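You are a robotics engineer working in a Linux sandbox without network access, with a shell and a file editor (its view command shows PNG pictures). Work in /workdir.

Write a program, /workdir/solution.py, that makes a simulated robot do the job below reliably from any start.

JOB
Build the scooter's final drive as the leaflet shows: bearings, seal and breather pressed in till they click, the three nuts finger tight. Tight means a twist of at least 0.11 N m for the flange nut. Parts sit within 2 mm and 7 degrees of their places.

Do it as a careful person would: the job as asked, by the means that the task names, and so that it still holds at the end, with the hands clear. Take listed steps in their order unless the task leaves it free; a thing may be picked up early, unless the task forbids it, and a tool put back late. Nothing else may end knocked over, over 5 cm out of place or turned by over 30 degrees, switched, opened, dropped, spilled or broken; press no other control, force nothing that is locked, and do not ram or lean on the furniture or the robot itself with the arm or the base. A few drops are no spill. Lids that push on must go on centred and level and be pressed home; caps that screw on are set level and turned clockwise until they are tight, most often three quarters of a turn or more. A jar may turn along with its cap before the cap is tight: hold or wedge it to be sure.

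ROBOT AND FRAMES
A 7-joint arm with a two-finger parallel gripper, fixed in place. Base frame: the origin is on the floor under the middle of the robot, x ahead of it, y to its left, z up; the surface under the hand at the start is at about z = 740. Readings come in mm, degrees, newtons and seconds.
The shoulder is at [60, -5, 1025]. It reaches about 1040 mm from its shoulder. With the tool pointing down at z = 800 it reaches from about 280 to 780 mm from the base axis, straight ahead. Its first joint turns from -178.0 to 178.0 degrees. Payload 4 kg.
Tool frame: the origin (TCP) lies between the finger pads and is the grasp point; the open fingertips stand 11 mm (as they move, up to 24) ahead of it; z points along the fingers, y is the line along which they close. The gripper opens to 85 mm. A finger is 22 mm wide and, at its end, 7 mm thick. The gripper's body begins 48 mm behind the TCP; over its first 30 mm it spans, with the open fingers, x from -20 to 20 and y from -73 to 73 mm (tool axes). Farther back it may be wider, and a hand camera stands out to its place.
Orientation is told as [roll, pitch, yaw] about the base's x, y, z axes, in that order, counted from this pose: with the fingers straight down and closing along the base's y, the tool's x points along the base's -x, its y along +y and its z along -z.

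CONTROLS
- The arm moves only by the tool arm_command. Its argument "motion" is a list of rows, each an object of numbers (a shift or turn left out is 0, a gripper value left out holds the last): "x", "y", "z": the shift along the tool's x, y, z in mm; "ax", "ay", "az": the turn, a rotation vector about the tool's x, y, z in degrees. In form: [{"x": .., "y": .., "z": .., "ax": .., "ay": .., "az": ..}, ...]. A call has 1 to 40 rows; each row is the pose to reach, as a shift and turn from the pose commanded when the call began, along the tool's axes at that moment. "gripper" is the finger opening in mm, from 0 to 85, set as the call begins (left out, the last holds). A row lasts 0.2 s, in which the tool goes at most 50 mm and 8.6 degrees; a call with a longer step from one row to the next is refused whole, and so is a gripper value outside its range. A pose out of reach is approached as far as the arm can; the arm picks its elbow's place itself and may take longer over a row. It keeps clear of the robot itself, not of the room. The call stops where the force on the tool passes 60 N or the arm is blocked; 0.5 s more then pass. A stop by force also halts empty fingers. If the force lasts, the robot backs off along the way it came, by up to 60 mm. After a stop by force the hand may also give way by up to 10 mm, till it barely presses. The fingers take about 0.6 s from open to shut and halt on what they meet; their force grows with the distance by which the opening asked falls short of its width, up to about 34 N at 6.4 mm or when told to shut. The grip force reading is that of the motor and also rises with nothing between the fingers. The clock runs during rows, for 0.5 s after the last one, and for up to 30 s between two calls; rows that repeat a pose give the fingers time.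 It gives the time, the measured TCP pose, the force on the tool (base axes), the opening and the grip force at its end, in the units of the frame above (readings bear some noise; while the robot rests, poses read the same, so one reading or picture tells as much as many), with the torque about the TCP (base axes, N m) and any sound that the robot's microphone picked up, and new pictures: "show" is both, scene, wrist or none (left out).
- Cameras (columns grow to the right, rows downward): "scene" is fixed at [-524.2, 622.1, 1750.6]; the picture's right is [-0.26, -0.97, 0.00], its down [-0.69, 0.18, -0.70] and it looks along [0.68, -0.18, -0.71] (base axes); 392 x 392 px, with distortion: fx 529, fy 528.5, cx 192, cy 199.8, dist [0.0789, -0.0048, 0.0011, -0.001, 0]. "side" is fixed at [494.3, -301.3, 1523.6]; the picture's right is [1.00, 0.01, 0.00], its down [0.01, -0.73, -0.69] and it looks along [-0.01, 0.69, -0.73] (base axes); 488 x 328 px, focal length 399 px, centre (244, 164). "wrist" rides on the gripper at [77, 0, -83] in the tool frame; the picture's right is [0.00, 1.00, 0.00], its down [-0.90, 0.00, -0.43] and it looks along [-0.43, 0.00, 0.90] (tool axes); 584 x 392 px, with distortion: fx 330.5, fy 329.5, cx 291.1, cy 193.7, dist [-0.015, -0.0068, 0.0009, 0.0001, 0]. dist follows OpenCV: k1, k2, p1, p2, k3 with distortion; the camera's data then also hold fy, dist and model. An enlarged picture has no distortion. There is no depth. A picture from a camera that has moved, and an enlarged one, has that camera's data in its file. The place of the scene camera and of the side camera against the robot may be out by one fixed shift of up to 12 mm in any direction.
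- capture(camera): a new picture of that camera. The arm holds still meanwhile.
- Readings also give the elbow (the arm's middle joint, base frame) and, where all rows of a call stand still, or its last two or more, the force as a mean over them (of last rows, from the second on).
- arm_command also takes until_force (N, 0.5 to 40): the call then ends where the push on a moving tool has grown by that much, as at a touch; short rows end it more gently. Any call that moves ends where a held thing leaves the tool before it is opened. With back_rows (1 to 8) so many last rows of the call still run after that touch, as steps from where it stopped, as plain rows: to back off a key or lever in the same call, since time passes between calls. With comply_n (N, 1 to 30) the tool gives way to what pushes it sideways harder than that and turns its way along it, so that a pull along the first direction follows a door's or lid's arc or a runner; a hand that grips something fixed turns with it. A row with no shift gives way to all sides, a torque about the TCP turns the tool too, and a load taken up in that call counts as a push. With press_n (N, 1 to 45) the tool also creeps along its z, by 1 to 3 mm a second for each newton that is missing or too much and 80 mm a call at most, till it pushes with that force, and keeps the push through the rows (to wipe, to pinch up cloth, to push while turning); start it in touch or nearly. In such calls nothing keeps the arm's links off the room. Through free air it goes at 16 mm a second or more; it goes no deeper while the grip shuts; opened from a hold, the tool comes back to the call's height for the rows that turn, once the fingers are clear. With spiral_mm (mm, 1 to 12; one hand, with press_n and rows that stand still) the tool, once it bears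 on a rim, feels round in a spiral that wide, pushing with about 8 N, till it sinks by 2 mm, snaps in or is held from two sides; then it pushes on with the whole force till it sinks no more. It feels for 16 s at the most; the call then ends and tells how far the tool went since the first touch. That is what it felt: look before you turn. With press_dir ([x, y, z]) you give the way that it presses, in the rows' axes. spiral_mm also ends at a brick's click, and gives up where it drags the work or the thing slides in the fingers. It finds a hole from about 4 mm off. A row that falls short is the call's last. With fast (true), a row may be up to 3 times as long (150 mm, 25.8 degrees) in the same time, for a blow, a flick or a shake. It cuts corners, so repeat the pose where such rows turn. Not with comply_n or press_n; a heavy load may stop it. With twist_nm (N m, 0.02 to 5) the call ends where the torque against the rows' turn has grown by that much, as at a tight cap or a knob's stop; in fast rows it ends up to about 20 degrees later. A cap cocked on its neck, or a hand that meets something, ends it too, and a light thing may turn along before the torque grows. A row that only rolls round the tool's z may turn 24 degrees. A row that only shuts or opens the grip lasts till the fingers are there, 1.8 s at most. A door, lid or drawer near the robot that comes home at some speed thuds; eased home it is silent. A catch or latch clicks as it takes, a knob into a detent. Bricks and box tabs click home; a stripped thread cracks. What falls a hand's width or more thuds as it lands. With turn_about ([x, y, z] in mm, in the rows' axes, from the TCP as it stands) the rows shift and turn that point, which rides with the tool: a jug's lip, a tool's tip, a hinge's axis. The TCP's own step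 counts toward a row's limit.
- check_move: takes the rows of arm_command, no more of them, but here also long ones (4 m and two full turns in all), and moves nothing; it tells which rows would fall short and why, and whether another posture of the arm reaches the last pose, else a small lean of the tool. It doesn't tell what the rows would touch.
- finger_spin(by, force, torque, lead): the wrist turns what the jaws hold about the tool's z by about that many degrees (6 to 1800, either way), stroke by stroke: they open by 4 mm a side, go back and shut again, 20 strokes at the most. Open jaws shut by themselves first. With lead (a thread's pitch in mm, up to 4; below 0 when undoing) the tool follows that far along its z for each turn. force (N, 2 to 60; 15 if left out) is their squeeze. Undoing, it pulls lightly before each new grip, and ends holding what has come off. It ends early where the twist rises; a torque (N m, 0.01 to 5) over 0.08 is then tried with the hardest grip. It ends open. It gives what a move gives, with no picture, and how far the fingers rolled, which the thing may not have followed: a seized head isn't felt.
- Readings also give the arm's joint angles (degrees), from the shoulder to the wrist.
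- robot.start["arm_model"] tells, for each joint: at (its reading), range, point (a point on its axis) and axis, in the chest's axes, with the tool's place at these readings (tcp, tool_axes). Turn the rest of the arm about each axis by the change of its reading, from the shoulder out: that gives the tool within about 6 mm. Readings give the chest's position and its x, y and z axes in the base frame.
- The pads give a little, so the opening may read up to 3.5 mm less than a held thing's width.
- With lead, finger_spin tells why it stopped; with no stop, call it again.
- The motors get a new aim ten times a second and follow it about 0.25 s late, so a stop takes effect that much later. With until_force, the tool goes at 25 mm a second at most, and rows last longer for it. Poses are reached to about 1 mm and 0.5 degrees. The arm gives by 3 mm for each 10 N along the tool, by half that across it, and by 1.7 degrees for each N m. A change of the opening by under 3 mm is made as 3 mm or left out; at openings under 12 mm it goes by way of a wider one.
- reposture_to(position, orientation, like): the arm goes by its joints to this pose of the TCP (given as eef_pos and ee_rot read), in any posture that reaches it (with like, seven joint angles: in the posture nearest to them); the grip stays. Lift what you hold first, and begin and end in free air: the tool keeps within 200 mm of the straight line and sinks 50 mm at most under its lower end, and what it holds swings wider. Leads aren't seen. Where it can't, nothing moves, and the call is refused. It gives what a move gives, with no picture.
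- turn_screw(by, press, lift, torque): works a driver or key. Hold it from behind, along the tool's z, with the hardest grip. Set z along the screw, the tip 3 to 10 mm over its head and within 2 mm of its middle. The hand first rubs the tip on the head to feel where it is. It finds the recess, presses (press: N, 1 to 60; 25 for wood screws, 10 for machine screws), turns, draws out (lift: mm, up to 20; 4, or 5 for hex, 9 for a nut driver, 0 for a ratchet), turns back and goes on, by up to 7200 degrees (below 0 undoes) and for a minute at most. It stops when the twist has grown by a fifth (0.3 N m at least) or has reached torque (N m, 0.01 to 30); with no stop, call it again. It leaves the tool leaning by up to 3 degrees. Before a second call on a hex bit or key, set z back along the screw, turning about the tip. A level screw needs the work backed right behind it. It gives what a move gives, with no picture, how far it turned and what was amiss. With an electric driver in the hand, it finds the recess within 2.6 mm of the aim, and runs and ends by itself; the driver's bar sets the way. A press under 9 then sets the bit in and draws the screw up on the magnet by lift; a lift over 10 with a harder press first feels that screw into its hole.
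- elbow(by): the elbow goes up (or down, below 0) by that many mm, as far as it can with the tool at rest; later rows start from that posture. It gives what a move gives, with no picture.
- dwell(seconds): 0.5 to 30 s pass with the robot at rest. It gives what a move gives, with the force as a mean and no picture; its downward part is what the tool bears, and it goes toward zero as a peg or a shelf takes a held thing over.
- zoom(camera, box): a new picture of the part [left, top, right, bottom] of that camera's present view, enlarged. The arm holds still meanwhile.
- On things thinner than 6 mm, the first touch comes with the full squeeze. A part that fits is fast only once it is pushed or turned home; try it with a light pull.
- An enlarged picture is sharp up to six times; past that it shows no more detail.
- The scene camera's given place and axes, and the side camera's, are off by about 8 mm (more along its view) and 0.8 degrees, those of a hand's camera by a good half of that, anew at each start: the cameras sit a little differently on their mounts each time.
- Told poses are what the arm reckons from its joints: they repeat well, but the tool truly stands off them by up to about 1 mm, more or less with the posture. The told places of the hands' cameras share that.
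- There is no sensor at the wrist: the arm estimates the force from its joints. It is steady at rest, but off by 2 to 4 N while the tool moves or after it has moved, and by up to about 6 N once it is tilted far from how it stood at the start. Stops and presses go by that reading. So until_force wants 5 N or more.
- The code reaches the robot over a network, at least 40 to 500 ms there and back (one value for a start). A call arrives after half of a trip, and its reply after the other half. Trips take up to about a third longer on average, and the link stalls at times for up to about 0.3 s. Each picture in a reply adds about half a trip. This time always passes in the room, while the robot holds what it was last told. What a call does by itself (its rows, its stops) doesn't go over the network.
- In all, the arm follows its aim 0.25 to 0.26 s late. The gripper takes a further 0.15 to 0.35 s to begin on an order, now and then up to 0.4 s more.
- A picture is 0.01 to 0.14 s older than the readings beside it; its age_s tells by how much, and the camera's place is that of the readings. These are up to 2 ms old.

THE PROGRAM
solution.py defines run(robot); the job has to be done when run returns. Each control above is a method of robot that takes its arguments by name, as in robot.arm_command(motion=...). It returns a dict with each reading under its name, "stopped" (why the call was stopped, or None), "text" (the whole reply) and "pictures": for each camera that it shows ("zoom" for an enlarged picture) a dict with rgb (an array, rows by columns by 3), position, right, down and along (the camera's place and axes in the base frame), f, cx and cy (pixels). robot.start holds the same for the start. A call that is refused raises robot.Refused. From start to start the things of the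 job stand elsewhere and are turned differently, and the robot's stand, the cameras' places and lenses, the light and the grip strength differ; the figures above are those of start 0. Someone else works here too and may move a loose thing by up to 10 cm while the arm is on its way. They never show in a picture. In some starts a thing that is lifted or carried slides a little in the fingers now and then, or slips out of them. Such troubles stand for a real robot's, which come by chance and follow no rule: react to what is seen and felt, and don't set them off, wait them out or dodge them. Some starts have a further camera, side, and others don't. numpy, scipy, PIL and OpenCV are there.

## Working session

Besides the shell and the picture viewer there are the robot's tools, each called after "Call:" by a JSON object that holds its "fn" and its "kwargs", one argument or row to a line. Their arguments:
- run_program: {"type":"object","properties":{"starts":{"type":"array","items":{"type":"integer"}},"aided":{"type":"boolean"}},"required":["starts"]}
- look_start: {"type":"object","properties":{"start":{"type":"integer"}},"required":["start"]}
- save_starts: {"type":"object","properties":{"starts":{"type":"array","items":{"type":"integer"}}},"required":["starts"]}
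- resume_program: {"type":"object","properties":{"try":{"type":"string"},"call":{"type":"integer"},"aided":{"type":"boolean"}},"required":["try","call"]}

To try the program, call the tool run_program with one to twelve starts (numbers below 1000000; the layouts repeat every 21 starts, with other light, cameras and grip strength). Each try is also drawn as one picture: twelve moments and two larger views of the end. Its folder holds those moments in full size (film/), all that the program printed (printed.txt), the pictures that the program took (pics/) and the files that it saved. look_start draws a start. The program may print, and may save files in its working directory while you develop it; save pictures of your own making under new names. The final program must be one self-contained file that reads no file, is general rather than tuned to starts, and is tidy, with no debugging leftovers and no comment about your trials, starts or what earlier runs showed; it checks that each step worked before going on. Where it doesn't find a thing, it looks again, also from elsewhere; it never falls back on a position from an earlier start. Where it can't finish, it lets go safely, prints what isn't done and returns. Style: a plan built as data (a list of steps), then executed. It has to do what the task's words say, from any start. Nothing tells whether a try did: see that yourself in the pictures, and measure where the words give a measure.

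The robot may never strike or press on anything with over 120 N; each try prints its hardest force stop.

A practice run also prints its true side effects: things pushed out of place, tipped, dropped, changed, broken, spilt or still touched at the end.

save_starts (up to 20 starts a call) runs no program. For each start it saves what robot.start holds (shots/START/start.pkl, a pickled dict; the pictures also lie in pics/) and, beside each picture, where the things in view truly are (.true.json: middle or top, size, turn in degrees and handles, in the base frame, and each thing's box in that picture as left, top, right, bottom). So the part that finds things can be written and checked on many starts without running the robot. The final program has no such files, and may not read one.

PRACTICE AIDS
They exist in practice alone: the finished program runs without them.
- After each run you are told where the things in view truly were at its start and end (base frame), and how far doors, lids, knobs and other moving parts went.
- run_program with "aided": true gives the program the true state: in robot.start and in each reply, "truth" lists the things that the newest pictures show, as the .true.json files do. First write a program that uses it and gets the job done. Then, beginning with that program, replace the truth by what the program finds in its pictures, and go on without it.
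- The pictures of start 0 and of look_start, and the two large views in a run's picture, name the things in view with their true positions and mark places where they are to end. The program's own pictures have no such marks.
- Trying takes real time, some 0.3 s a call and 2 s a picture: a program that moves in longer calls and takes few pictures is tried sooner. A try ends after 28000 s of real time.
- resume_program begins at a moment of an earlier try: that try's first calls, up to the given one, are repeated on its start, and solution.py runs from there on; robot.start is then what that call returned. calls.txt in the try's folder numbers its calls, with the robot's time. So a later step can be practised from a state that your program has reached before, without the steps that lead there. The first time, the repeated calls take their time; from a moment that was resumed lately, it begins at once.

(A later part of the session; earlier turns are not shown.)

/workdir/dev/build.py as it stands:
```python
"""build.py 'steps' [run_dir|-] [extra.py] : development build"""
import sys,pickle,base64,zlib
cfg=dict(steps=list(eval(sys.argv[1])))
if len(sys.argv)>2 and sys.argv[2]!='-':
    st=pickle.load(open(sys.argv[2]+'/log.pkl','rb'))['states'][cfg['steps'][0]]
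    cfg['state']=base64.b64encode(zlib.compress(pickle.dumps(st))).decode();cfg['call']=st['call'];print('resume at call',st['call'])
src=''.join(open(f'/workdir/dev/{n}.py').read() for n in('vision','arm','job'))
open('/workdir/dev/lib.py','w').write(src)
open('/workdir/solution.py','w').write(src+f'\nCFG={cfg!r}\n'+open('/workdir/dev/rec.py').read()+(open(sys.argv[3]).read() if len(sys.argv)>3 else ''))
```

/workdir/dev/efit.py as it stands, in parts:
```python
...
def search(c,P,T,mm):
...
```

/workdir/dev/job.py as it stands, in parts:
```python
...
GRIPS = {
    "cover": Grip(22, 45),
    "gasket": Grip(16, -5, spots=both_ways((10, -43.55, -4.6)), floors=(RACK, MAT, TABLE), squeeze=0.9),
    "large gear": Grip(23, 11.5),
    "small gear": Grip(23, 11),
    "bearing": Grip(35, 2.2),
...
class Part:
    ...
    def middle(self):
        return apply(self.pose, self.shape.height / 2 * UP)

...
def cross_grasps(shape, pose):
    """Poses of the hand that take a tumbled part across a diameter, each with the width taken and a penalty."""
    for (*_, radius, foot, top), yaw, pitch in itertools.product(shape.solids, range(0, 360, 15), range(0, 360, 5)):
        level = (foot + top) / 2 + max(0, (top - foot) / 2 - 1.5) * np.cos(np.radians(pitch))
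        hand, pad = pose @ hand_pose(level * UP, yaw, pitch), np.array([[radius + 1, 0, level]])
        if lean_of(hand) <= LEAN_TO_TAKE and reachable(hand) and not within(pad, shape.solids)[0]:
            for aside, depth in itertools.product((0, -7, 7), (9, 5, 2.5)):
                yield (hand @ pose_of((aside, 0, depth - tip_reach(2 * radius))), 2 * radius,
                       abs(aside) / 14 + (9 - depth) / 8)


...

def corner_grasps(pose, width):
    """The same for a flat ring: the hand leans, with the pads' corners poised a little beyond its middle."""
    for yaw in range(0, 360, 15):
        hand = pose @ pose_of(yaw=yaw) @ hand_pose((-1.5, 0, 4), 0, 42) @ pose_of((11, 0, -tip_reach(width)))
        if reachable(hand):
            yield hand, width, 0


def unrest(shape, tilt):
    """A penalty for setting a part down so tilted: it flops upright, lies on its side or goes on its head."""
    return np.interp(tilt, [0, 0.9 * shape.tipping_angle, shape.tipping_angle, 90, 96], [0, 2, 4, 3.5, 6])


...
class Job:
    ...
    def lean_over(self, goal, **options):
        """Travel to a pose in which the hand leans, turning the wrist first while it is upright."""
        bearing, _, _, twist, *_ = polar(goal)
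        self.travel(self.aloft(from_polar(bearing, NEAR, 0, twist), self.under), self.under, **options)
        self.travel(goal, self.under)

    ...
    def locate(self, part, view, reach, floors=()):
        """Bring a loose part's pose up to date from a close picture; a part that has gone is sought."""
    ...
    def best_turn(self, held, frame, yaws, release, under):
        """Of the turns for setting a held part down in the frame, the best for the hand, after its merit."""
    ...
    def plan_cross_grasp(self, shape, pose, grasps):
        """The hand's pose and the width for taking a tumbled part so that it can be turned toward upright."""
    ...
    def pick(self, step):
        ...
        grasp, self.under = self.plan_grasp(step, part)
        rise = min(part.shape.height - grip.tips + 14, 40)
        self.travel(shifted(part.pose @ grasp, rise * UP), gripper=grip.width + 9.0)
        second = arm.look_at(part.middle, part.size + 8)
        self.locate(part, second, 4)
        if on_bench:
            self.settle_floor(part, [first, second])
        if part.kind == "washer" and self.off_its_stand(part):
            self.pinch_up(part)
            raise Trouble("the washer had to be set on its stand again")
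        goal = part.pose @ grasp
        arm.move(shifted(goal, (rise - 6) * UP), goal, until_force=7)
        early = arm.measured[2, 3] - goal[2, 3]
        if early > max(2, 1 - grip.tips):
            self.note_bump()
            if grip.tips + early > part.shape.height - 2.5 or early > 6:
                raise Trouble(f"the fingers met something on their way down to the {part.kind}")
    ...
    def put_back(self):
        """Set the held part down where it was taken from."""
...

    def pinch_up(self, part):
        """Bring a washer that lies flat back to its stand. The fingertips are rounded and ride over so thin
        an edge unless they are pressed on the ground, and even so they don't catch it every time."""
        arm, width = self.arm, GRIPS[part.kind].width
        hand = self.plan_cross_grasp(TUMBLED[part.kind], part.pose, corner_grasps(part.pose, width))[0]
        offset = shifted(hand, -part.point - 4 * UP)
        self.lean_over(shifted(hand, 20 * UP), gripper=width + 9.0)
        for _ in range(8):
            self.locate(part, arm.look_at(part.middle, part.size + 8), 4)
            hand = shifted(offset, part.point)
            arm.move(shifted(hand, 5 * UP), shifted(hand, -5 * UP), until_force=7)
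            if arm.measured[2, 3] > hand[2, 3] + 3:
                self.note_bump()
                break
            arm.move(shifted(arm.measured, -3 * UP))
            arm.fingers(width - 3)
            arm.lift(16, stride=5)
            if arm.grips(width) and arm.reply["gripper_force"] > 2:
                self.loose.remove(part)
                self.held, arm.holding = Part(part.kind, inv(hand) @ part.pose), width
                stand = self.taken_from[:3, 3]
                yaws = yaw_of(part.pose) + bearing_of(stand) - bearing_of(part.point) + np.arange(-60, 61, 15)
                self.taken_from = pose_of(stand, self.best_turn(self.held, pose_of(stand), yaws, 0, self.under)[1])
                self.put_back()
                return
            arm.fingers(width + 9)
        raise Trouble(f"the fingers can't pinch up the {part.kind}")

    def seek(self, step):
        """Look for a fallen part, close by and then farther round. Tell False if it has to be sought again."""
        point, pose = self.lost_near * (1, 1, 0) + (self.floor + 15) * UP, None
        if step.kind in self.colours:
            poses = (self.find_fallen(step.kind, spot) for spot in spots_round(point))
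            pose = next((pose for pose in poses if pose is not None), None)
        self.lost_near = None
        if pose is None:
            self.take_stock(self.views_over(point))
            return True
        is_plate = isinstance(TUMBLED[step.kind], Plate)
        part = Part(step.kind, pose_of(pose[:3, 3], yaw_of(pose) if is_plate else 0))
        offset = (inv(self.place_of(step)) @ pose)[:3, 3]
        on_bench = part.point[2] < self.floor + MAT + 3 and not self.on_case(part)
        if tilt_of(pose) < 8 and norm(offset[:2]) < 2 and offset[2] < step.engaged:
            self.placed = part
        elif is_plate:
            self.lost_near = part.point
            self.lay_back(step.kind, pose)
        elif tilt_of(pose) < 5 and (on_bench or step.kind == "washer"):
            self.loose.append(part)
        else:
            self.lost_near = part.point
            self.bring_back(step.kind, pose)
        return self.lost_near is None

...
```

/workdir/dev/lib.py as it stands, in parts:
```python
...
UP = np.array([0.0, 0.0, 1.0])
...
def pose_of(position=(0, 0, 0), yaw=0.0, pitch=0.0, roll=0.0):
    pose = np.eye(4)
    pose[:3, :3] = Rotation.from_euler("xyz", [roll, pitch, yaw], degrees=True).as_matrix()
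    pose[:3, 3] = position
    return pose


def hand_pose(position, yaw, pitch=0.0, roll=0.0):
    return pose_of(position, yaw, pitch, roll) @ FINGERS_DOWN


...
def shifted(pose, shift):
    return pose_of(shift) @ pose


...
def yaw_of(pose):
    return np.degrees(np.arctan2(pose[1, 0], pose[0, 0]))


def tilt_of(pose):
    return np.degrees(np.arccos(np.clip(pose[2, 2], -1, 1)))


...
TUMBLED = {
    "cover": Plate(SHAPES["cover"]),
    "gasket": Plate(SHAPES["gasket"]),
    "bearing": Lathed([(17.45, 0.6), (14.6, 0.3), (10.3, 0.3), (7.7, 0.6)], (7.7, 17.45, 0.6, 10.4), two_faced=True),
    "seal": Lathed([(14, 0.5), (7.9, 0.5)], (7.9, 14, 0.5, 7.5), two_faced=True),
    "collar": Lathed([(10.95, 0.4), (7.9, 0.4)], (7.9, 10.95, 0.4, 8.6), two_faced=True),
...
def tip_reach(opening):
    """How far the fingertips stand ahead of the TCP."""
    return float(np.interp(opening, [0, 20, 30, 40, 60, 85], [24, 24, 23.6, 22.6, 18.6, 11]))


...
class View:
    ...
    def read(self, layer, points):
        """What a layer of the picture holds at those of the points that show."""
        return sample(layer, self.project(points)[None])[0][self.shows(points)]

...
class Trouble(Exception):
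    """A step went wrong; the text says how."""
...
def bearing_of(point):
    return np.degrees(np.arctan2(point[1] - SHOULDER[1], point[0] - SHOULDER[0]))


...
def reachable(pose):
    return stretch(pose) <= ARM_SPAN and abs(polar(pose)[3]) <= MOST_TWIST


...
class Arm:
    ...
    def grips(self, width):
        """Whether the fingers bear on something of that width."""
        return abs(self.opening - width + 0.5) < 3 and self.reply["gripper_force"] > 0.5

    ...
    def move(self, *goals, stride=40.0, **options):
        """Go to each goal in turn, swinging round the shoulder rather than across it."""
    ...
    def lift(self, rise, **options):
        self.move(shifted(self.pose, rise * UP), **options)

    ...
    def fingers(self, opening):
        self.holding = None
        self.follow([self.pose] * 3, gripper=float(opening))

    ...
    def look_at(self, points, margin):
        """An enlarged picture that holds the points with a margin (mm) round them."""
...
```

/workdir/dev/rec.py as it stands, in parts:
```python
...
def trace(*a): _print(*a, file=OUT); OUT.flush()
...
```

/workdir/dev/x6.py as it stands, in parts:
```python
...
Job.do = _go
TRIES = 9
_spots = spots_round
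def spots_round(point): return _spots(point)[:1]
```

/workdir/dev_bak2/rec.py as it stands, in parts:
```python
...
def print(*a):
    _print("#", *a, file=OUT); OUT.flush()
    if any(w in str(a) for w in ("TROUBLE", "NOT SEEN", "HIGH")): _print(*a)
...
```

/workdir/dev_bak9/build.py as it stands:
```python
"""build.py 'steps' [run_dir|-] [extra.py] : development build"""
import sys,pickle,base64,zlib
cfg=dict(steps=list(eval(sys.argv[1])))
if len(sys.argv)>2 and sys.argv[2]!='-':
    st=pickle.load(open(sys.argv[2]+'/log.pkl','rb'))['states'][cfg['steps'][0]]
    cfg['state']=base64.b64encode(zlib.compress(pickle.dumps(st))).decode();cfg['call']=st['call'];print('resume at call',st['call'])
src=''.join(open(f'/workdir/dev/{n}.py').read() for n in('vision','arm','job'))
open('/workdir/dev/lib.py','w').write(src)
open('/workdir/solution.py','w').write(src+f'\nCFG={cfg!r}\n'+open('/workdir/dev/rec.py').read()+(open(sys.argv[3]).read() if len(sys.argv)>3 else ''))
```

```bash
cd /workdir && cat > dev/sum9.py <<'EOF'
import sys,re,glob
for d in sorted(glob.glob(f'runs/{sys.argv[1]}_*')):
    print('##',d); L=open(d+'/trace.txt').read().split('\n'); out=''
    for i,l in enumerate(L):
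        if l.startswith('# plan_cross') or l.startswith('# DROP') or l.startswith('# find_fallen') or l.startswith('# TROUBLE'):
            if out: print('     ',out); out=''
            if "can't" not in l: print('  ',l[:150])
        if "'gripper': 25.0" in l:
            m=re.search(r'F \[(\S+), (\S+), (\S+)\] w (\S+) (\S+)',l); n=re.search(r'w (\S+) (\S+)',L[i+1])
            z=lambda l:float(re.search(r't \S+ \[\S+ \S+ (\S+)\]',l).group(1))
            out+='%.1f/%s/%s%s  '%(z(l)-z(L[i-1]),m.group(3),m.group(5),'+' if float(n.group(2))>2 else '')
EOF
python3 dev/sum9.py 038 | cut -c1-170
```

```text
## runs/038_start0
   # DROP washer [718.79 168.5  875.  ]
   # TROUBLE dropped
   # find_fallen (([718.3, 168.2, 745.5], 2, 64), 'case', [356.0, -63.0, 4.0]) cpu 26
   # plan_cross_grasp (array([ 14., 675., 774.,  46.,  42.,   0.]), 28, 'room 5.4', 'low 8.8') cpu 0
      0.0/5.6/1.8  1.9/2.2/0.0  -0.1/6.7/1.8  0.0/5.9/1.4  1.6/1.4/0.4  -1.9/4.3/0.9  -1.7/5.8/1.0  -1.8/3.9/0.7  
   # plan_cross_grasp (array([ 14., 675., 774.,  46.,  42.,   0.]), 28, 'room 5.4', 'low 8.8') cpu 0
      -1.7/3.8/0.6  -1.6/5.1/0.1  -1.3/5.2/0.9  -2.4/4.5/0.8  -1.8/6.9/1.0  -2.1/4.4/0.2  -2.4/5.1/0.5  -2.4/3.8/0.2  
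   # plan_cross_grasp (array([ 14., 676., 774.,  45.,  42.,   0.]), 28, 'room 5.4', 'low 8.8') cpu 0
      -2.8/3.6/1.0  -2.4/4.1/0.6  -2.5/3.4/0.2  -2.6/3.6/0.1  -2.0/3.4/0.3  -2.1/4.8/1.8  -2.9/3.9/0.8  -2.1/3.7/0.2  
   # plan_cross_grasp (array([ 14., 679., 774.,  46.,  42.,   0.]), 28, 'room 5.4', 'low 8.8') cpu 0
      -1.7/3.7/0.3  -1.8/3.8/0.1  -1.5/3.5/0.1  -1.2/3.7/0.7  -1.4/3.7/0.3  -1.7/3.4/0.0  -2.3/2.8/0.1  -2.1/3.5/0.4  
   # plan_cross_grasp (array([ 14., 679., 774.,  46.,  42.,   0.]), 28, 'room 5.4', 'low 8.8') cpu 0
      -2.1/4.1/0.1  -1.6/3.5/0.0  -1.9/4.5/0.4  -2.8/3.5/1.2  -2.4/3.9/0.1  -1.8/3.4/0.6  -2.1/3.6/1.0  -2.8/2.7/0.0  
   # plan_cross_grasp (array([ 14., 679., 774.,  47.,  42.,   0.]), 28, 'room 5.4', 'low 8.8') cpu 0
      -2.5/3.1/0.1  
   # plan_cross_grasp (array([ 14., 679., 774.,  48.,  42.,   0.]), 28, 'room 1.3', 'low 8.8') cpu 0
      -2.1/2.6/0.0  -2.6/3.6/0.3  -2.3/4.8/0.2  -2.4/4.1/0.9  -2.5/4.1/0.1  -1.5/3.3/0.4  -2.1/2.9/0.6  -2.3/2.5/0.0  
   # plan_cross_grasp (array([ 14., 680., 774.,  48.,  42.,   0.]), 28, 'room 0.8', 'low 8.8') cpu 0
      -2.2/3.0/0.8  -1.5/3.1/0.0  -1.6/2.9/0.3  -1.8/3.3/0.3  -2.7/2.9/0.4  -0.8/2.5/0.4  -1.1/2.9/0.6  -1.0/4.4/0.0  
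   # plan_cross_grasp (array([ 14., 680., 774.,  48.,  42.,   0.]), 28, 'room 0.4', 'low 8.8') cpu 0
      -2.0/3.9/1.2  -2.3/3.4/1.2  -2.6/2.9/0.0  -2.5/5.0/1.0  -2.3/3.7/0.1  -2.4/3.9/1.3  -1.6/4.1/0.7  -1.7/3.6/0.5  
   # plan_cross_grasp (array([ 14., 683., 774.,  64.,  42.,   0.]), 28, 'room -1.1', 'low 8.8') cpu 0
      0.8/7.8/10.0+  
   # TROUBLE the washer had to be set on its stand again
   # DROP washer [720.57 161.39 875.  ]
   # TROUBLE dropped
## runs/038_start10
   # DROP washer [502.54 337.9  874.33]
   # TROUBLE dropped
   # find_fallen (([502.2, 336.8, 749.8], 41, 134), 'case', [133.0, 14.0, 9.0]) cpu 32
   # plan_cross_grasp (array([ 37., 556., 768., -83.,   1.,   0.]), np.float64(27.8), 'room 17.3', 'low 5.0') cpu 1
   # TROUBLE the fingers missed the washer
   # find_fallen (([501.5, 338.5, 748.7], 35, 135), 'case', [131.0, 15.0, 8.0]) cpu 31
   # plan_cross_grasp (array([ 38., 561., 769., -58.,   1.,  16.]), np.float64(27.8), 'room -0.7', 'low -0.8') cpu 12
   # find_fallen (([647.9, 116.7, 751.6], 3, -29), 'case', [383.0, -70.0, 11.0]) cpu 19
   # DROP washer [517.55 329.49 874.33]
   # TROUBLE dropped
   # find_fallen (([517.2, 326.8, 748.4], 17, -40), 'case', [151.0, 16.0, 8.0]) cpu 31
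   # plan_cross_grasp (array([ 35., 563., 771., -76.,  13.,   0.]), np.float64(27.8), 'room 2.1', 'low 5.5') cpu 12
   # find_fallen (([649.5, 117.5, 751.9], 1, 88), 'case', [384.0, -69.0, 12.0]) cpu 23
   # DROP washer [533.66 356.24 874.33]
   # TROUBLE dropped
   # find_fallen (([534.5, 355.2, 750.5], 25, -42), 'case', [147.0, 49.0, 10.0]) cpu 29
   # plan_cross_grasp (array([ 37., 593., 772., -79.,  -0.,   0.]), np.float64(27.8), 'room 5.7', 'low 8.3') cpu 4
   # TROUBLE the part slipped out of the fingers
   # find_fallen (([534.1, 354.2, 749.8], 25, -43), 'case', [147.0, 48.0, 9.0]) cpu 27
   # plan_cross_grasp (array([ 37., 592., 771., -79.,   0.,   0.]), np.float64(27.8), 'room 6.7', 'low 7.6') cpu 4
   # TROUBLE the part slipped out of the fingers
   # find_fallen (([534.4, 353.8, 750.1], 25, -47), 'case', [148.0, 48.0, 10.0]) cpu 24
   # plan_cross_grasp (array([ 37., 592., 771., -84.,   0.,   0.]), np.float64(27.8), 'room 6.3', 'low 7.9') cpu 4
   # TROUBLE the part slipped out of the fingers
   # find_fallen (([533.9, 353.2, 749.9], 24, -46), 'case', [148.0, 47.0, 10.0]) cpu 27
   # plan_cross_grasp (array([ 37., 591., 771., -82.,   1.,   0.]), np.float64(27.8), 'room 7.4', 'low 7.6') cpu 4
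   # TROUBLE the part slipped out of the fingers
   # find_fallen (([533.7, 353.2, 750.0], 24, -43), 'case', [148.0, 47.0, 10.0]) cpu 30
   # plan_cross_grasp (array([ 37., 591., 771., -79.,   1.,   0.]), np.float64(27.8), 'room 7.7', 'low 7.7') cpu 4
   # TROUBLE the part slipped out of the fingers
   # find_fallen (([533.6, 353.0, 749.6], 22, -44), 'case', [148.0, 46.0, 9.0]) cpu 29
   # plan_cross_grasp (array([ 37., 591., 771., -80.,  -2.,   0.]), np.float64(27.8), 'room 7.9', 'low 7.2') cpu 4
   # TROUBLE the fingers missed the washer
## runs/038_start13
   # DROP washer [532.57 309.77 874.1 ]
   # TROUBLE dropped
   # find_fallen (([531.1, 308.9, 741.4], 7, 130), 'case', [126.0, -4.0, 1.0]) cpu 32
   # plan_cross_grasp (array([ 33., 564., 763., -83.,   2.,   0.]), np.float64(27.8), 'room 19.6', 'low -0.6') cpu 14
   # TROUBLE the fingers missed the washer
   # find_fallen (([530.9, 308.8, 740.7], 1, 85), 'case', [126.0, -4.0, 1.0]) cpu 29
   # plan_cross_grasp (array([ 33., 563., 769.,  87.,  42.,  -0.]), 28, 'room -1.6', 'low 4.6') cpu 0
      0.8/6.3/4.2  1.1/6.4/5.2  1.0/7.6/5.7  1.6/5.9/4.4  1.0/7.3/6.2  1.5/8.5/1.6  1.0/6.5/5.7  0.9/6.9/3.2  
   # plan_cross_grasp (array([ 32., 562., 769.,  88.,  42.,  -0.]), 28, 'room -2.5', 'low 4.6') cpu 0
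      0.7/6.3/3.1  0.8/5.2/2.5  1.4/8.1/4.1  1.0/6.1/5.9  0.8/6.2/4.1  1.1/7.3/3.6  0.7/6.7/3.8  0.8/5.9/2.7  
   # plan_cross_grasp (array([ 32., 564., 769.,  88.,  42.,  -0.]), 28, 'room -2.6', 'low 4.6') cpu 0
      0.8/7.5/2.8  2.1/1.8/0.1  0.8/7.6/5.1  0.6/8.9/5.3  2.0/1.4/0.2  0.8/6.8/4.6  2.2/1.5/0.0  0.7/6.2/3.5  
   # plan_cross_grasp (array([ 32., 561., 769.,  89.,  42.,  -0.]), 28, 'room -2.6', 'low 4.6') cpu 0
      0.8/5.9/2.9  0.7/7.0/3.1  2.4/0.8/0.2  2.6/0.3/0.0  1.7/7.3/0.6  1.1/7.1/5.1  0.7/6.8/7.2  1.7/7.7/1.7  
   # plan_cross_grasp (array([ 32., 558., 769.,  89.,  42.,  -0.]), 28, 'room -2.4', 'low 4.6') cpu 0
      0.6/7.8/7.3  0.7/6.9/8.4+  
   # TROUBLE the washer had to be set on its stand again
   # DROP washer [498.81 288.68 874.1 ]
   # TROUBLE dropped
   # find_fallen (([497.4, 288.2, 740.6], 0, -165), 'case', [124.0, -43.0, 0.0]) cpu 36
   # plan_cross_grasp (array([ 33., 527., 769., 117.,  42.,   0.]), 28, 'room 3.7', 'low 4.6') cpu 0
      1.2/6.5/12.0  0.5/7.8/6.5+  
   # TROUBLE the washer had to be set on its stand again
   # DROP washer [696.67 114.85 874.1 ]
   # TROUBLE dropped
   # find_fallen (([723.3, 138.5, 745.1], 1, 155), 'case', [377.0, 54.0, 5.0]) cpu 25
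   # plan_cross_grasp (array([ 11., 675., 773.,  64.,  42.,   0.]), 28, 'room 3.8', 'low 8.8') cpu 0
      0.7/6.3/7.2+  
   # TROUBLE the washer had to be set on its stand again
## runs/038_start16
   # DROP washer [542.36 326.48 874.98]
   # TROUBLE dropped
   # find_fallen (([542.1, 326.3, 741.5], 2, 99), 'case', [128.0, -8.0, 1.0]) cpu 31
   # plan_cross_grasp (array([ 33., 582., 770.,  87.,  42.,  -0.]), 28, 'room 1.7', 'low 4.6') cpu 0
      0.6/5.7/7.1+  
   # TROUBLE the part slipped out of the fingers
   # find_fallen (([721.1, 116.2, 752.8], 0, -136), 'case', [404.0, -14.0, 12.0]) cpu 21
   # DROP washer [724.84 136.23 874.98]
   # TROUBLE dropped
   # find_fallen (([725.3, 135.4, 750.1], 20, 59), 'case', [392.0, 2.0, 9.0]) cpu 21
   # plan_cross_grasp (array([ 12., 679., 771.,  48.,  -0.,   0.]), np.float64(27.8), 'room 38.7', 'low 7.4') cpu 1
   # find_fallen (([721.7, 116.7, 753.1], 15, -4), 'case', [404.0, -14.0, 12.0]) cpu 23
   # plan_cross_grasp (array([ 10., 672., 772., -14.,  -0.,   0.]), np.float64(27.8), 'room 33.4', 'low 7.8') cpu 0
   # find_fallen (([721.4, 116.5, 752.6], 3, 82), 'case', [404.0, -14.0, 12.0]) cpu 20
   # DROP washer [678.13 283.39 874.98]
   # TROUBLE dropped
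   # find_fallen (([678.4, 283.2, 745.9], 0, -154), 'case', [251.0, 65.0, 5.0]) cpu 26
   # plan_cross_grasp (array([ 25., 677., 774., -55.,  42.,  -0.]), 28, 'room 5.4', 'low 8.8') cpu 0
   # plan_cross_grasp (array([ 25., 679., 774., -70.,  42.,  -0.]), 28, 'room -1.1', 'low 8.8') cpu 0
      0.8/8.3/17.3+  
   # TROUBLE the part slipped out of the fingers
   # find_fallen None cpu 22
   # find_fallen (([674.8, 275.4, 746.0], 2, 35), 'case', [254.0, 57.0, 5.0]) cpu 30
   # plan_cross_grasp (array([ 25., 672., 774., -70.,  42.,  -0.]), 28, 'room 0.6', 'low 8.8') cpu 0
      1.1/8.3/2.8  0.8/8.4/2.2  0.4/7.5/4.3  
   # plan_cross_grasp (array([ 24., 673., 774., -55.,  42.,  -0.]), 28, 'room -1.1', 'low 8.8') cpu 0
      -1.2/1.6/0.1  
   # plan_cross_grasp (array([ 24., 673., 774., -55.,  42.,  -0.]), 28, 'room -1.8', 'low 8.8') cpu 0
   # plan_cross_grasp (array([ 25., 676., 774., -85.,  42.,  -0.]), 28, 'room -2.1', 'low 8.8') cpu 0
## runs/038_start19
   # DROP washer [463.96 327.9  874.72]
   # TROUBLE dropped
   # find_fallen (([462.7, 326.5, 741.5], 4, -24), 'case', [26.0, -131.0, 1.0]) cpu 26
   # plan_cross_grasp (array([ 38., 519., 770.,  97.,  42.,   0.]), 28, 'room 2.1', 'low 4.6') cpu 0
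      0.7/6.4/4.9+  
   # TROUBLE the washer had to be set on its stand again
   # DROP washer [614.36 303.02 874.72]
   # TROUBLE dropped
   # find_fallen (([613.1, 302.7, 741.3], 1, -100), 'case', [143.0, -228.0, 1.0]) cpu 22
   # plan_cross_grasp (array([ 28., 626., 770.,  47.,  42.,   0.]), 28, 'room -0.7', 'low 4.6') cpu 0
      -1.3/1.6/3.4  
   # plan_cross_grasp (array([ 28., 627., 770.,  47.,  42.,   0.]), 28, 'room 0.4', 'low 4.6') cpu 0
      0.8/3.6/0.6  
   # plan_cross_grasp (array([ 28., 627., 770.,  47.,  42.,   0.]), 28, 'room -2.1', 'low 4.6') cpu 0
      -0.9/1.7/1.4  -0.8/-0.6/0.3  -1.0/1.6/0.6  -1.7/1.2/0.0  -1.0/0.4/0.1  -0.8/2.7/0.7  -0.5/2.3/0.5  -0.7/2.0/3.0  
   # plan_cross_grasp (array([ 27., 631., 770.,  47.,  42.,   0.]), 28, 'room 0.9', 'low 4.6') cpu 0
      -0.3/3.2/3.0  -1.1/2.7/1.6  
   # plan_cross_grasp (array([ 27., 630., 770.,  47.,  42.,   0.]), 28, 'room 0.1', 'low 4.6') cpu 0
      -1.1/0.7/0.6  -1.2/0.5/0.0  -0.7/1.7/2.9  0.4/1.8/0.6  -0.9/-0.1/0.6  -1.1/2.3/1.7  
   # plan_cross_grasp (array([ 27., 631., 770.,  48.,  42.,   0.]), 28, 'room 0.2', 'low 4.6') cpu 0
      -0.6/1.0/1.0  
   # plan_cross_grasp (array([ 27., 632., 770.,  48.,  42.,   0.]), 28, 'room 0.3', 'low 4.6') cpu 0
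      -1.3/2.3/1.5  -1.5/1.2/1.9  
   # plan_cross_grasp (array([ 26., 632., 770.,  48.,  42.,   0.]), 28, 'room -2.1', 'low 4.6') cpu 0
      -0.7/4.3/1.8  -1.4/0.1/0.0  -0.5/2.3/0.6  -1.2/-0.9/0.0  -1.7/1.9/4.0+  
   # TROUBLE the washer had to be set on its stand again
   # DROP washer [514.19 373.5  874.72]
   # TROUBLE dropped
## runs/038_start2
   # DROP washer [710.93 196.68 875.74]
   # TROUBLE dropped
   # find_fallen (([709.9, 199.5, 742.6], 1, 107), 'case', [-367.0, -157.0, 1.0]) cpu 19
   # plan_cross_grasp (array([ 17., 675., 771.,  43.,  42.,   0.]), 28, 'room 5.4', 'low 4.6') cpu 0
      0.6/6.1/8.1+  
   # TROUBLE the washer had to be set on its stand again
   # DROP washer [697.78 190.38 875.74]
   # TROUBLE dropped
   # find_fallen (([713.5, 203.6, 742.8], 1, -140), 'case', [-365.0, -162.0, 1.0]) cpu 17
   # plan_cross_grasp (array([ 17., 680., 771.,  43.,  42.,   0.]), 28, 'room 5.4', 'low 4.6') cpu 0
      2.0/7.3/3.8  0.7/5.3/7.6  0.6/6.0/8.7+  
   # TROUBLE the washer had to be set on its stand again
   # DROP washer [682.49 147.38 875.74]
   # TROUBLE dropped
   # find_fallen (([681.7, 146.6, 746.1], 1, 126), 'case', [-398.0, -105.0, 4.0]) cpu 17
   # plan_cross_grasp (array([ 13., 635., 775.,  47.,  42.,   0.]), 28, 'room 5.4', 'low 8.8') cpu 0
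      2.3/0.2/0.0  2.2/0.0/0.0  1.9/7.4/3.1  2.3/1.4/0.0  1.0/7.2/4.0  0.6/7.0/8.5+  
   # TROUBLE the part slipped out of the fingers
   # find_fallen (([617.5, 95.4, 753.9], 1, -156), 'case', [-410.0, -24.0, 12.0]) cpu 27
## runs/038_start5
   # DROP washer [678.56 282.45 875.23]
   # TROUBLE dropped
   # find_fallen (([674.5, 289.3, 742.2], 0, 145), 'case', [112.0, -98.0, 1.0]) cpu 25
   # plan_cross_grasp (array([ 25., 676., 770.,  50.,  42.,   0.]), 28, 'room 5.4', 'low 4.6') cpu 0
      0.7/4.7/5.9+  
   # TROUBLE the washer had to be set on its stand again
   # DROP washer [651.25 247.13 875.23]
   # TROUBLE dropped
   # find_fallen (([645.4, 253.5, 752.9], 0, 53), 'case', [66.0, -105.0, 12.0]) cpu 28
   # plan_cross_grasp (array([ 23., 634., 781.,  52.,  42.,   0.]), 28, 'room 5.4', 'low 15.7') cpu 0
      -1.8/0.7/0.4  
   # TROUBLE the washer is no longer where it was
   # find_fallen (([646.8, 260.5, 753.1], 0, 125), 'case', [72.0, -101.0, 12.0]) cpu 30
   # plan_cross_grasp (array([ 24., 638., 781.,  52.,  42.,   0.]), 28, 'room 5.4', 'low 15.7') cpu 0
      2.2/3.9/1.6  
   # TROUBLE the washer is no longer where it was
   # find_fallen (([646.1, 263.1, 751.4], 44, 109), 'case', [73.0, -99.0, 10.0]) cpu 30
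   # plan_cross_grasp (array([ 24., 642., 770.,  85.,   1.,   0.]), np.float64(27.8), 'room 4.1', 'low 5.8') cpu 1
   # TROUBLE the fingers missed the washer
   # find_fallen (([648.1, 267.6, 750.1], 36, 98), 'case', [78.0, -97.0, 9.0]) cpu 37
   # plan_cross_grasp (array([ 25., 645., 772.,  62.,  10.,   9.]), np.float64(27.8), 'room 0.6', 'low 2.6') cpu 8
   # find_fallen None cpu 26
   # find_fallen None cpu 22
   # find_fallen None cpu 25
   # DROP washer [684.88 263.09 875.23]
   # TROUBLE dropped
   # find_fallen None cpu 29
   # find_fallen None cpu 32
   # find_fallen None cpu 26
   # plan_cross_grasp (array([ 30., 661., 770.,  44.,  42.,   0.]), 28, 'room -3.9', 'low 4.6') cpu 0
   # plan_cross_grasp (array([ 30., 661., 770.,  44.,  42.,   0.]), 28, 'room -3.9', 'low 4.6') cpu 0
   # plan_cross_grasp (array([ 30., 661., 770.,  44.,  42.,   0.]), 28, 'room -3.8', 'low 4.6') cpu 0
   # plan_cross_grasp (array([ 31., 663., 770., -62.,  42.,  -0.]), 28, 'room -4.4', 'low 4.6') cpu 0
## runs/038_start7
   # DROP washer [ 667.49 -184.38  875.17]
   # TROUBLE dropped
   # find_fallen (([666.7, -184.6, 749.4], 15, -89), 'case', [-155.0, -6.0, 8.0]) cpu 28
   # plan_cross_grasp (array([-17., 634., 771., -72.,  -0.,   0.]), np.float64(27.8), 'room 13.6', 'low 6.4') cpu 9
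   # TROUBLE the fingers missed the washer
   # find_fallen (([665.5, -186.8, 745.9], 3, -28), 'case', [-157.0, -4.0, 5.0]) cpu 24
   # plan_cross_grasp (array([-18., 633., 774.,  78.,  42.,   0.]), 28, 'room 3.2', 'low 8.8') cpu 0
   # plan_cross_grasp (array([-18., 633., 774.,  78.,  42.,   0.]), 28, 'room -1.6', 'low 8.8') cpu 0
      -0.9/3.0/0.0  
   # plan_cross_grasp (array([-18., 633., 774.,  79.,  42.,   0.]), 28, 'room -1.8', 'low 8.8') cpu 0
      -0.8/2.3/0.1  -1.5/2.6/0.4  -1.9/2.8/0.0  -1.7/1.0/0.9  -1.3/1.1/0.3  -1.7/2.2/0.4  -1.2/2.2/0.5  -1.2/3.5/0.3  
   # plan_cross_grasp (array([-18., 631., 774.,  65.,  42.,   0.]), 28, 'room -2.1', 'low 8.8') cpu 0
   # plan_cross_grasp (array([-18., 633., 774.,  80.,  42.,   0.]), 28, 'room -2.4', 'low 8.8') cpu 0
      -0.7/4.0/1.0  -1.2/3.4/0.1  -1.4/2.0/0.4  -0.9/3.2/0.1  -1.4/3.2/0.7  -1.6/1.9/0.0  -1.1/2.0/0.2  -1.0/2.7/0.1  
   # plan_cross_grasp (array([-18., 634., 774.,  80.,  42.,   0.]), 28, 'room -2.4', 'low 8.8') cpu 0
      -0.4/3.8/0.5  -1.2/1.3/0.1  -1.2/2.1/0.0  -1.3/2.1/0.1  -1.2/3.5/0.1  -1.4/1.9/0.1  -1.6/2.6/0.5  -1.9/0.7/0.0  
   # plan_cross_grasp (array([-18., 632., 774.,  65.,  42.,   0.]), 28, 'room -2.6', 'low 8.8') cpu 0
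   # plan_cross_grasp (array([-17., 631., 774.,  50.,  42.,   0.]), 28, 'room -2.8', 'low 8.8') cpu 0
   # plan_cross_grasp (array([-18., 634., 774.,  80.,  42.,   0.]), 28, 'room -2.7', 'low 8.8') cpu 0
      -0.8/4.0/0.3  -1.6/1.8/0.7  -1.1/2.7/0.0  -1.0/2.9/0.1  -1.2/3.6/0.1  -1.3/2.5/0.1  -0.9/2.2/0.0  -1.4/3.2/0.0  
   # plan_cross_grasp (array([-18., 634., 774.,  80.,  42.,   0.]), 28, 'room -2.7', 'low 8.8') cpu 0
      -0.4/4.8/1.5  -1.4/2.5/0.0  -0.6/3.0/0.6  -1.7/3.6/1.3  -1.2/2.4/0.6  -1.0/2.0/0.0  -1.0/2.7/0.0  -0.4/3.4/0.0  
```

```bash
cd /workdir && python3 - <<'EOF'
s=open('dev/job.py').read()
a=s.index('def corner_grasps'); b=s.index('def unrest')
s=s[:a]+'''def corner_grasps(pose, width, tried):
    """The same for a flat ring: the hand leans, with the pads' corners poised a little beyond its middle.
    Closing along a line like that of the poses tried before is penalised."""
    for yaw, lean in itertools.product(range(0, 360, 15), (42, 32)):
        hand = pose @ pose_of(yaw=yaw) @ hand_pose((-1.5, 0, 4), 0, lean) @ pose_of((11, 0, -tip_reach(width)))
        if reachable(hand):
            yield hand, width, (42 - lean) / 5 + 6 * sum((hand[:3, 1] @ other[:3, 1]) ** 8 for other in tried)


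'''+s[b:]
a=s.index('    def pinch_up'); b=s.index('    def seek(')
s=s[:a]+'''    def pinch(self, part, hand):
        """Try to lift a ring that lies flat; tell whether it came up. The fingertips are rounded and ride over
        so thin an edge unless they are pressed on the ground, and even so they don't catch it every time."""
        arm, width = self.arm, GRIPS[part.kind].width
        offset = shifted(hand, -part.point - 4 * UP)
        self.lean_over(shifted(hand, 20 * UP), gripper=width + 6.0)
        for _ in range(4):
            self.locate(part, arm.look_at(part.middle, part.size + 8), 6)
            hand = shifted(offset, part.point)
            arm.move(shifted(hand, 5 * UP), shifted(hand, -5 * UP), until_force=7)
            touch = arm.measured[2, 3]
            arm.move(shifted(arm.measured, -3 * UP))
            arm.fingers(width - 3)
            propped = arm.measured[2, 3] < touch - 0.5 or touch > hand[2, 3] + 3
            arm.lift(16, stride=5)
            if arm.grips(width) and arm.reply["gripper_force"] > 2:
                self.loose.remove(part)
                self.held, arm.holding = Part(part.kind, inv(hand) @ part.pose), width
                return True
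            arm.fingers(width + 6)
            if propped:
                break
        return False

    def restore_to_stand(self, part):
        """Pinch up the washer, from one side after another, and lay it on its stand."""
        stand, tried = self.taken_from[:3, 3], []
        for _ in range(6):
            grasps = corner_grasps(part.pose, GRIPS[part.kind].width, tried)
            tried.append(self.plan_cross_grasp(TUMBLED[part.kind], part.pose, grasps)[0])
            if self.pinch(part, tried[-1]):
                yaws = yaw_of(part.pose) + bearing_of(stand) - bearing_of(part.point) + np.arange(-60, 61, 15)
                self.taken_from = pose_of(stand, self.best_turn(self.held, pose_of(stand), yaws, 0, self.under)[1])
                self.put_back()
                return
        raise Trouble(f"the fingers can't pinch up the {part.kind}")

'''+s[b:]
s=s.replace("self.pinch_up(part)","self.restore_to_stand(part)")
s=s.replace('''            for aside, depth in itertools.product((0, -7, 7), (9, 5, 2.5)):''','''            for aside, depth in itertools.product((0, -7, 7), (9, 5, 2.5) if shape.height > 3 else (9, 5)):''')
s=s.replace('''        elif tilt_of(pose) < 5 and (on_bench or step.kind == "washer"):''','''        elif tilt_of(pose) < 5 and on_bench or tilt_of(pose) < 9 and step.kind == "washer":''')
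open('dev/job.py','w').write(s)
x=open('dev/x9.py').read()
x+="TRIES = 9\n"
open('dev/x9.py','w').write(x)
EOF
python3 dev/build.py "[9]" - dev/x9.py && python3 dev/lint.py dev/lib.py; python3 -c "
import sys; sys.path.insert(0,'dev')
from lib import *
print({k:v.height for k,v in TUMBLED.items()})"
```

```text
undefined set()
unused ['run']
Lathed {'solids', 'radius'}
Plate {'solids', 'radius', 'height'}
long lines [] lines 2083
{'cover': np.float64(60.0), 'gasket': np.float64(1.5), 'bearing': np.float64(10.4), 'seal': np.float64(7.5), 'collar': np.float64(8.6), 'washer': np.float64(2.0), 'dowel': np.float64(20.8), 'large gear': np.float64(19.7), 'small gear': np.float64(15.7), 'countershaft': np.float64(48.5), 'output shaft': np.float64(78.5), 'input shaft': np.float64(48.0), 'nut': np.float64(12.0), 'breather': np.float64(13.0)}
```

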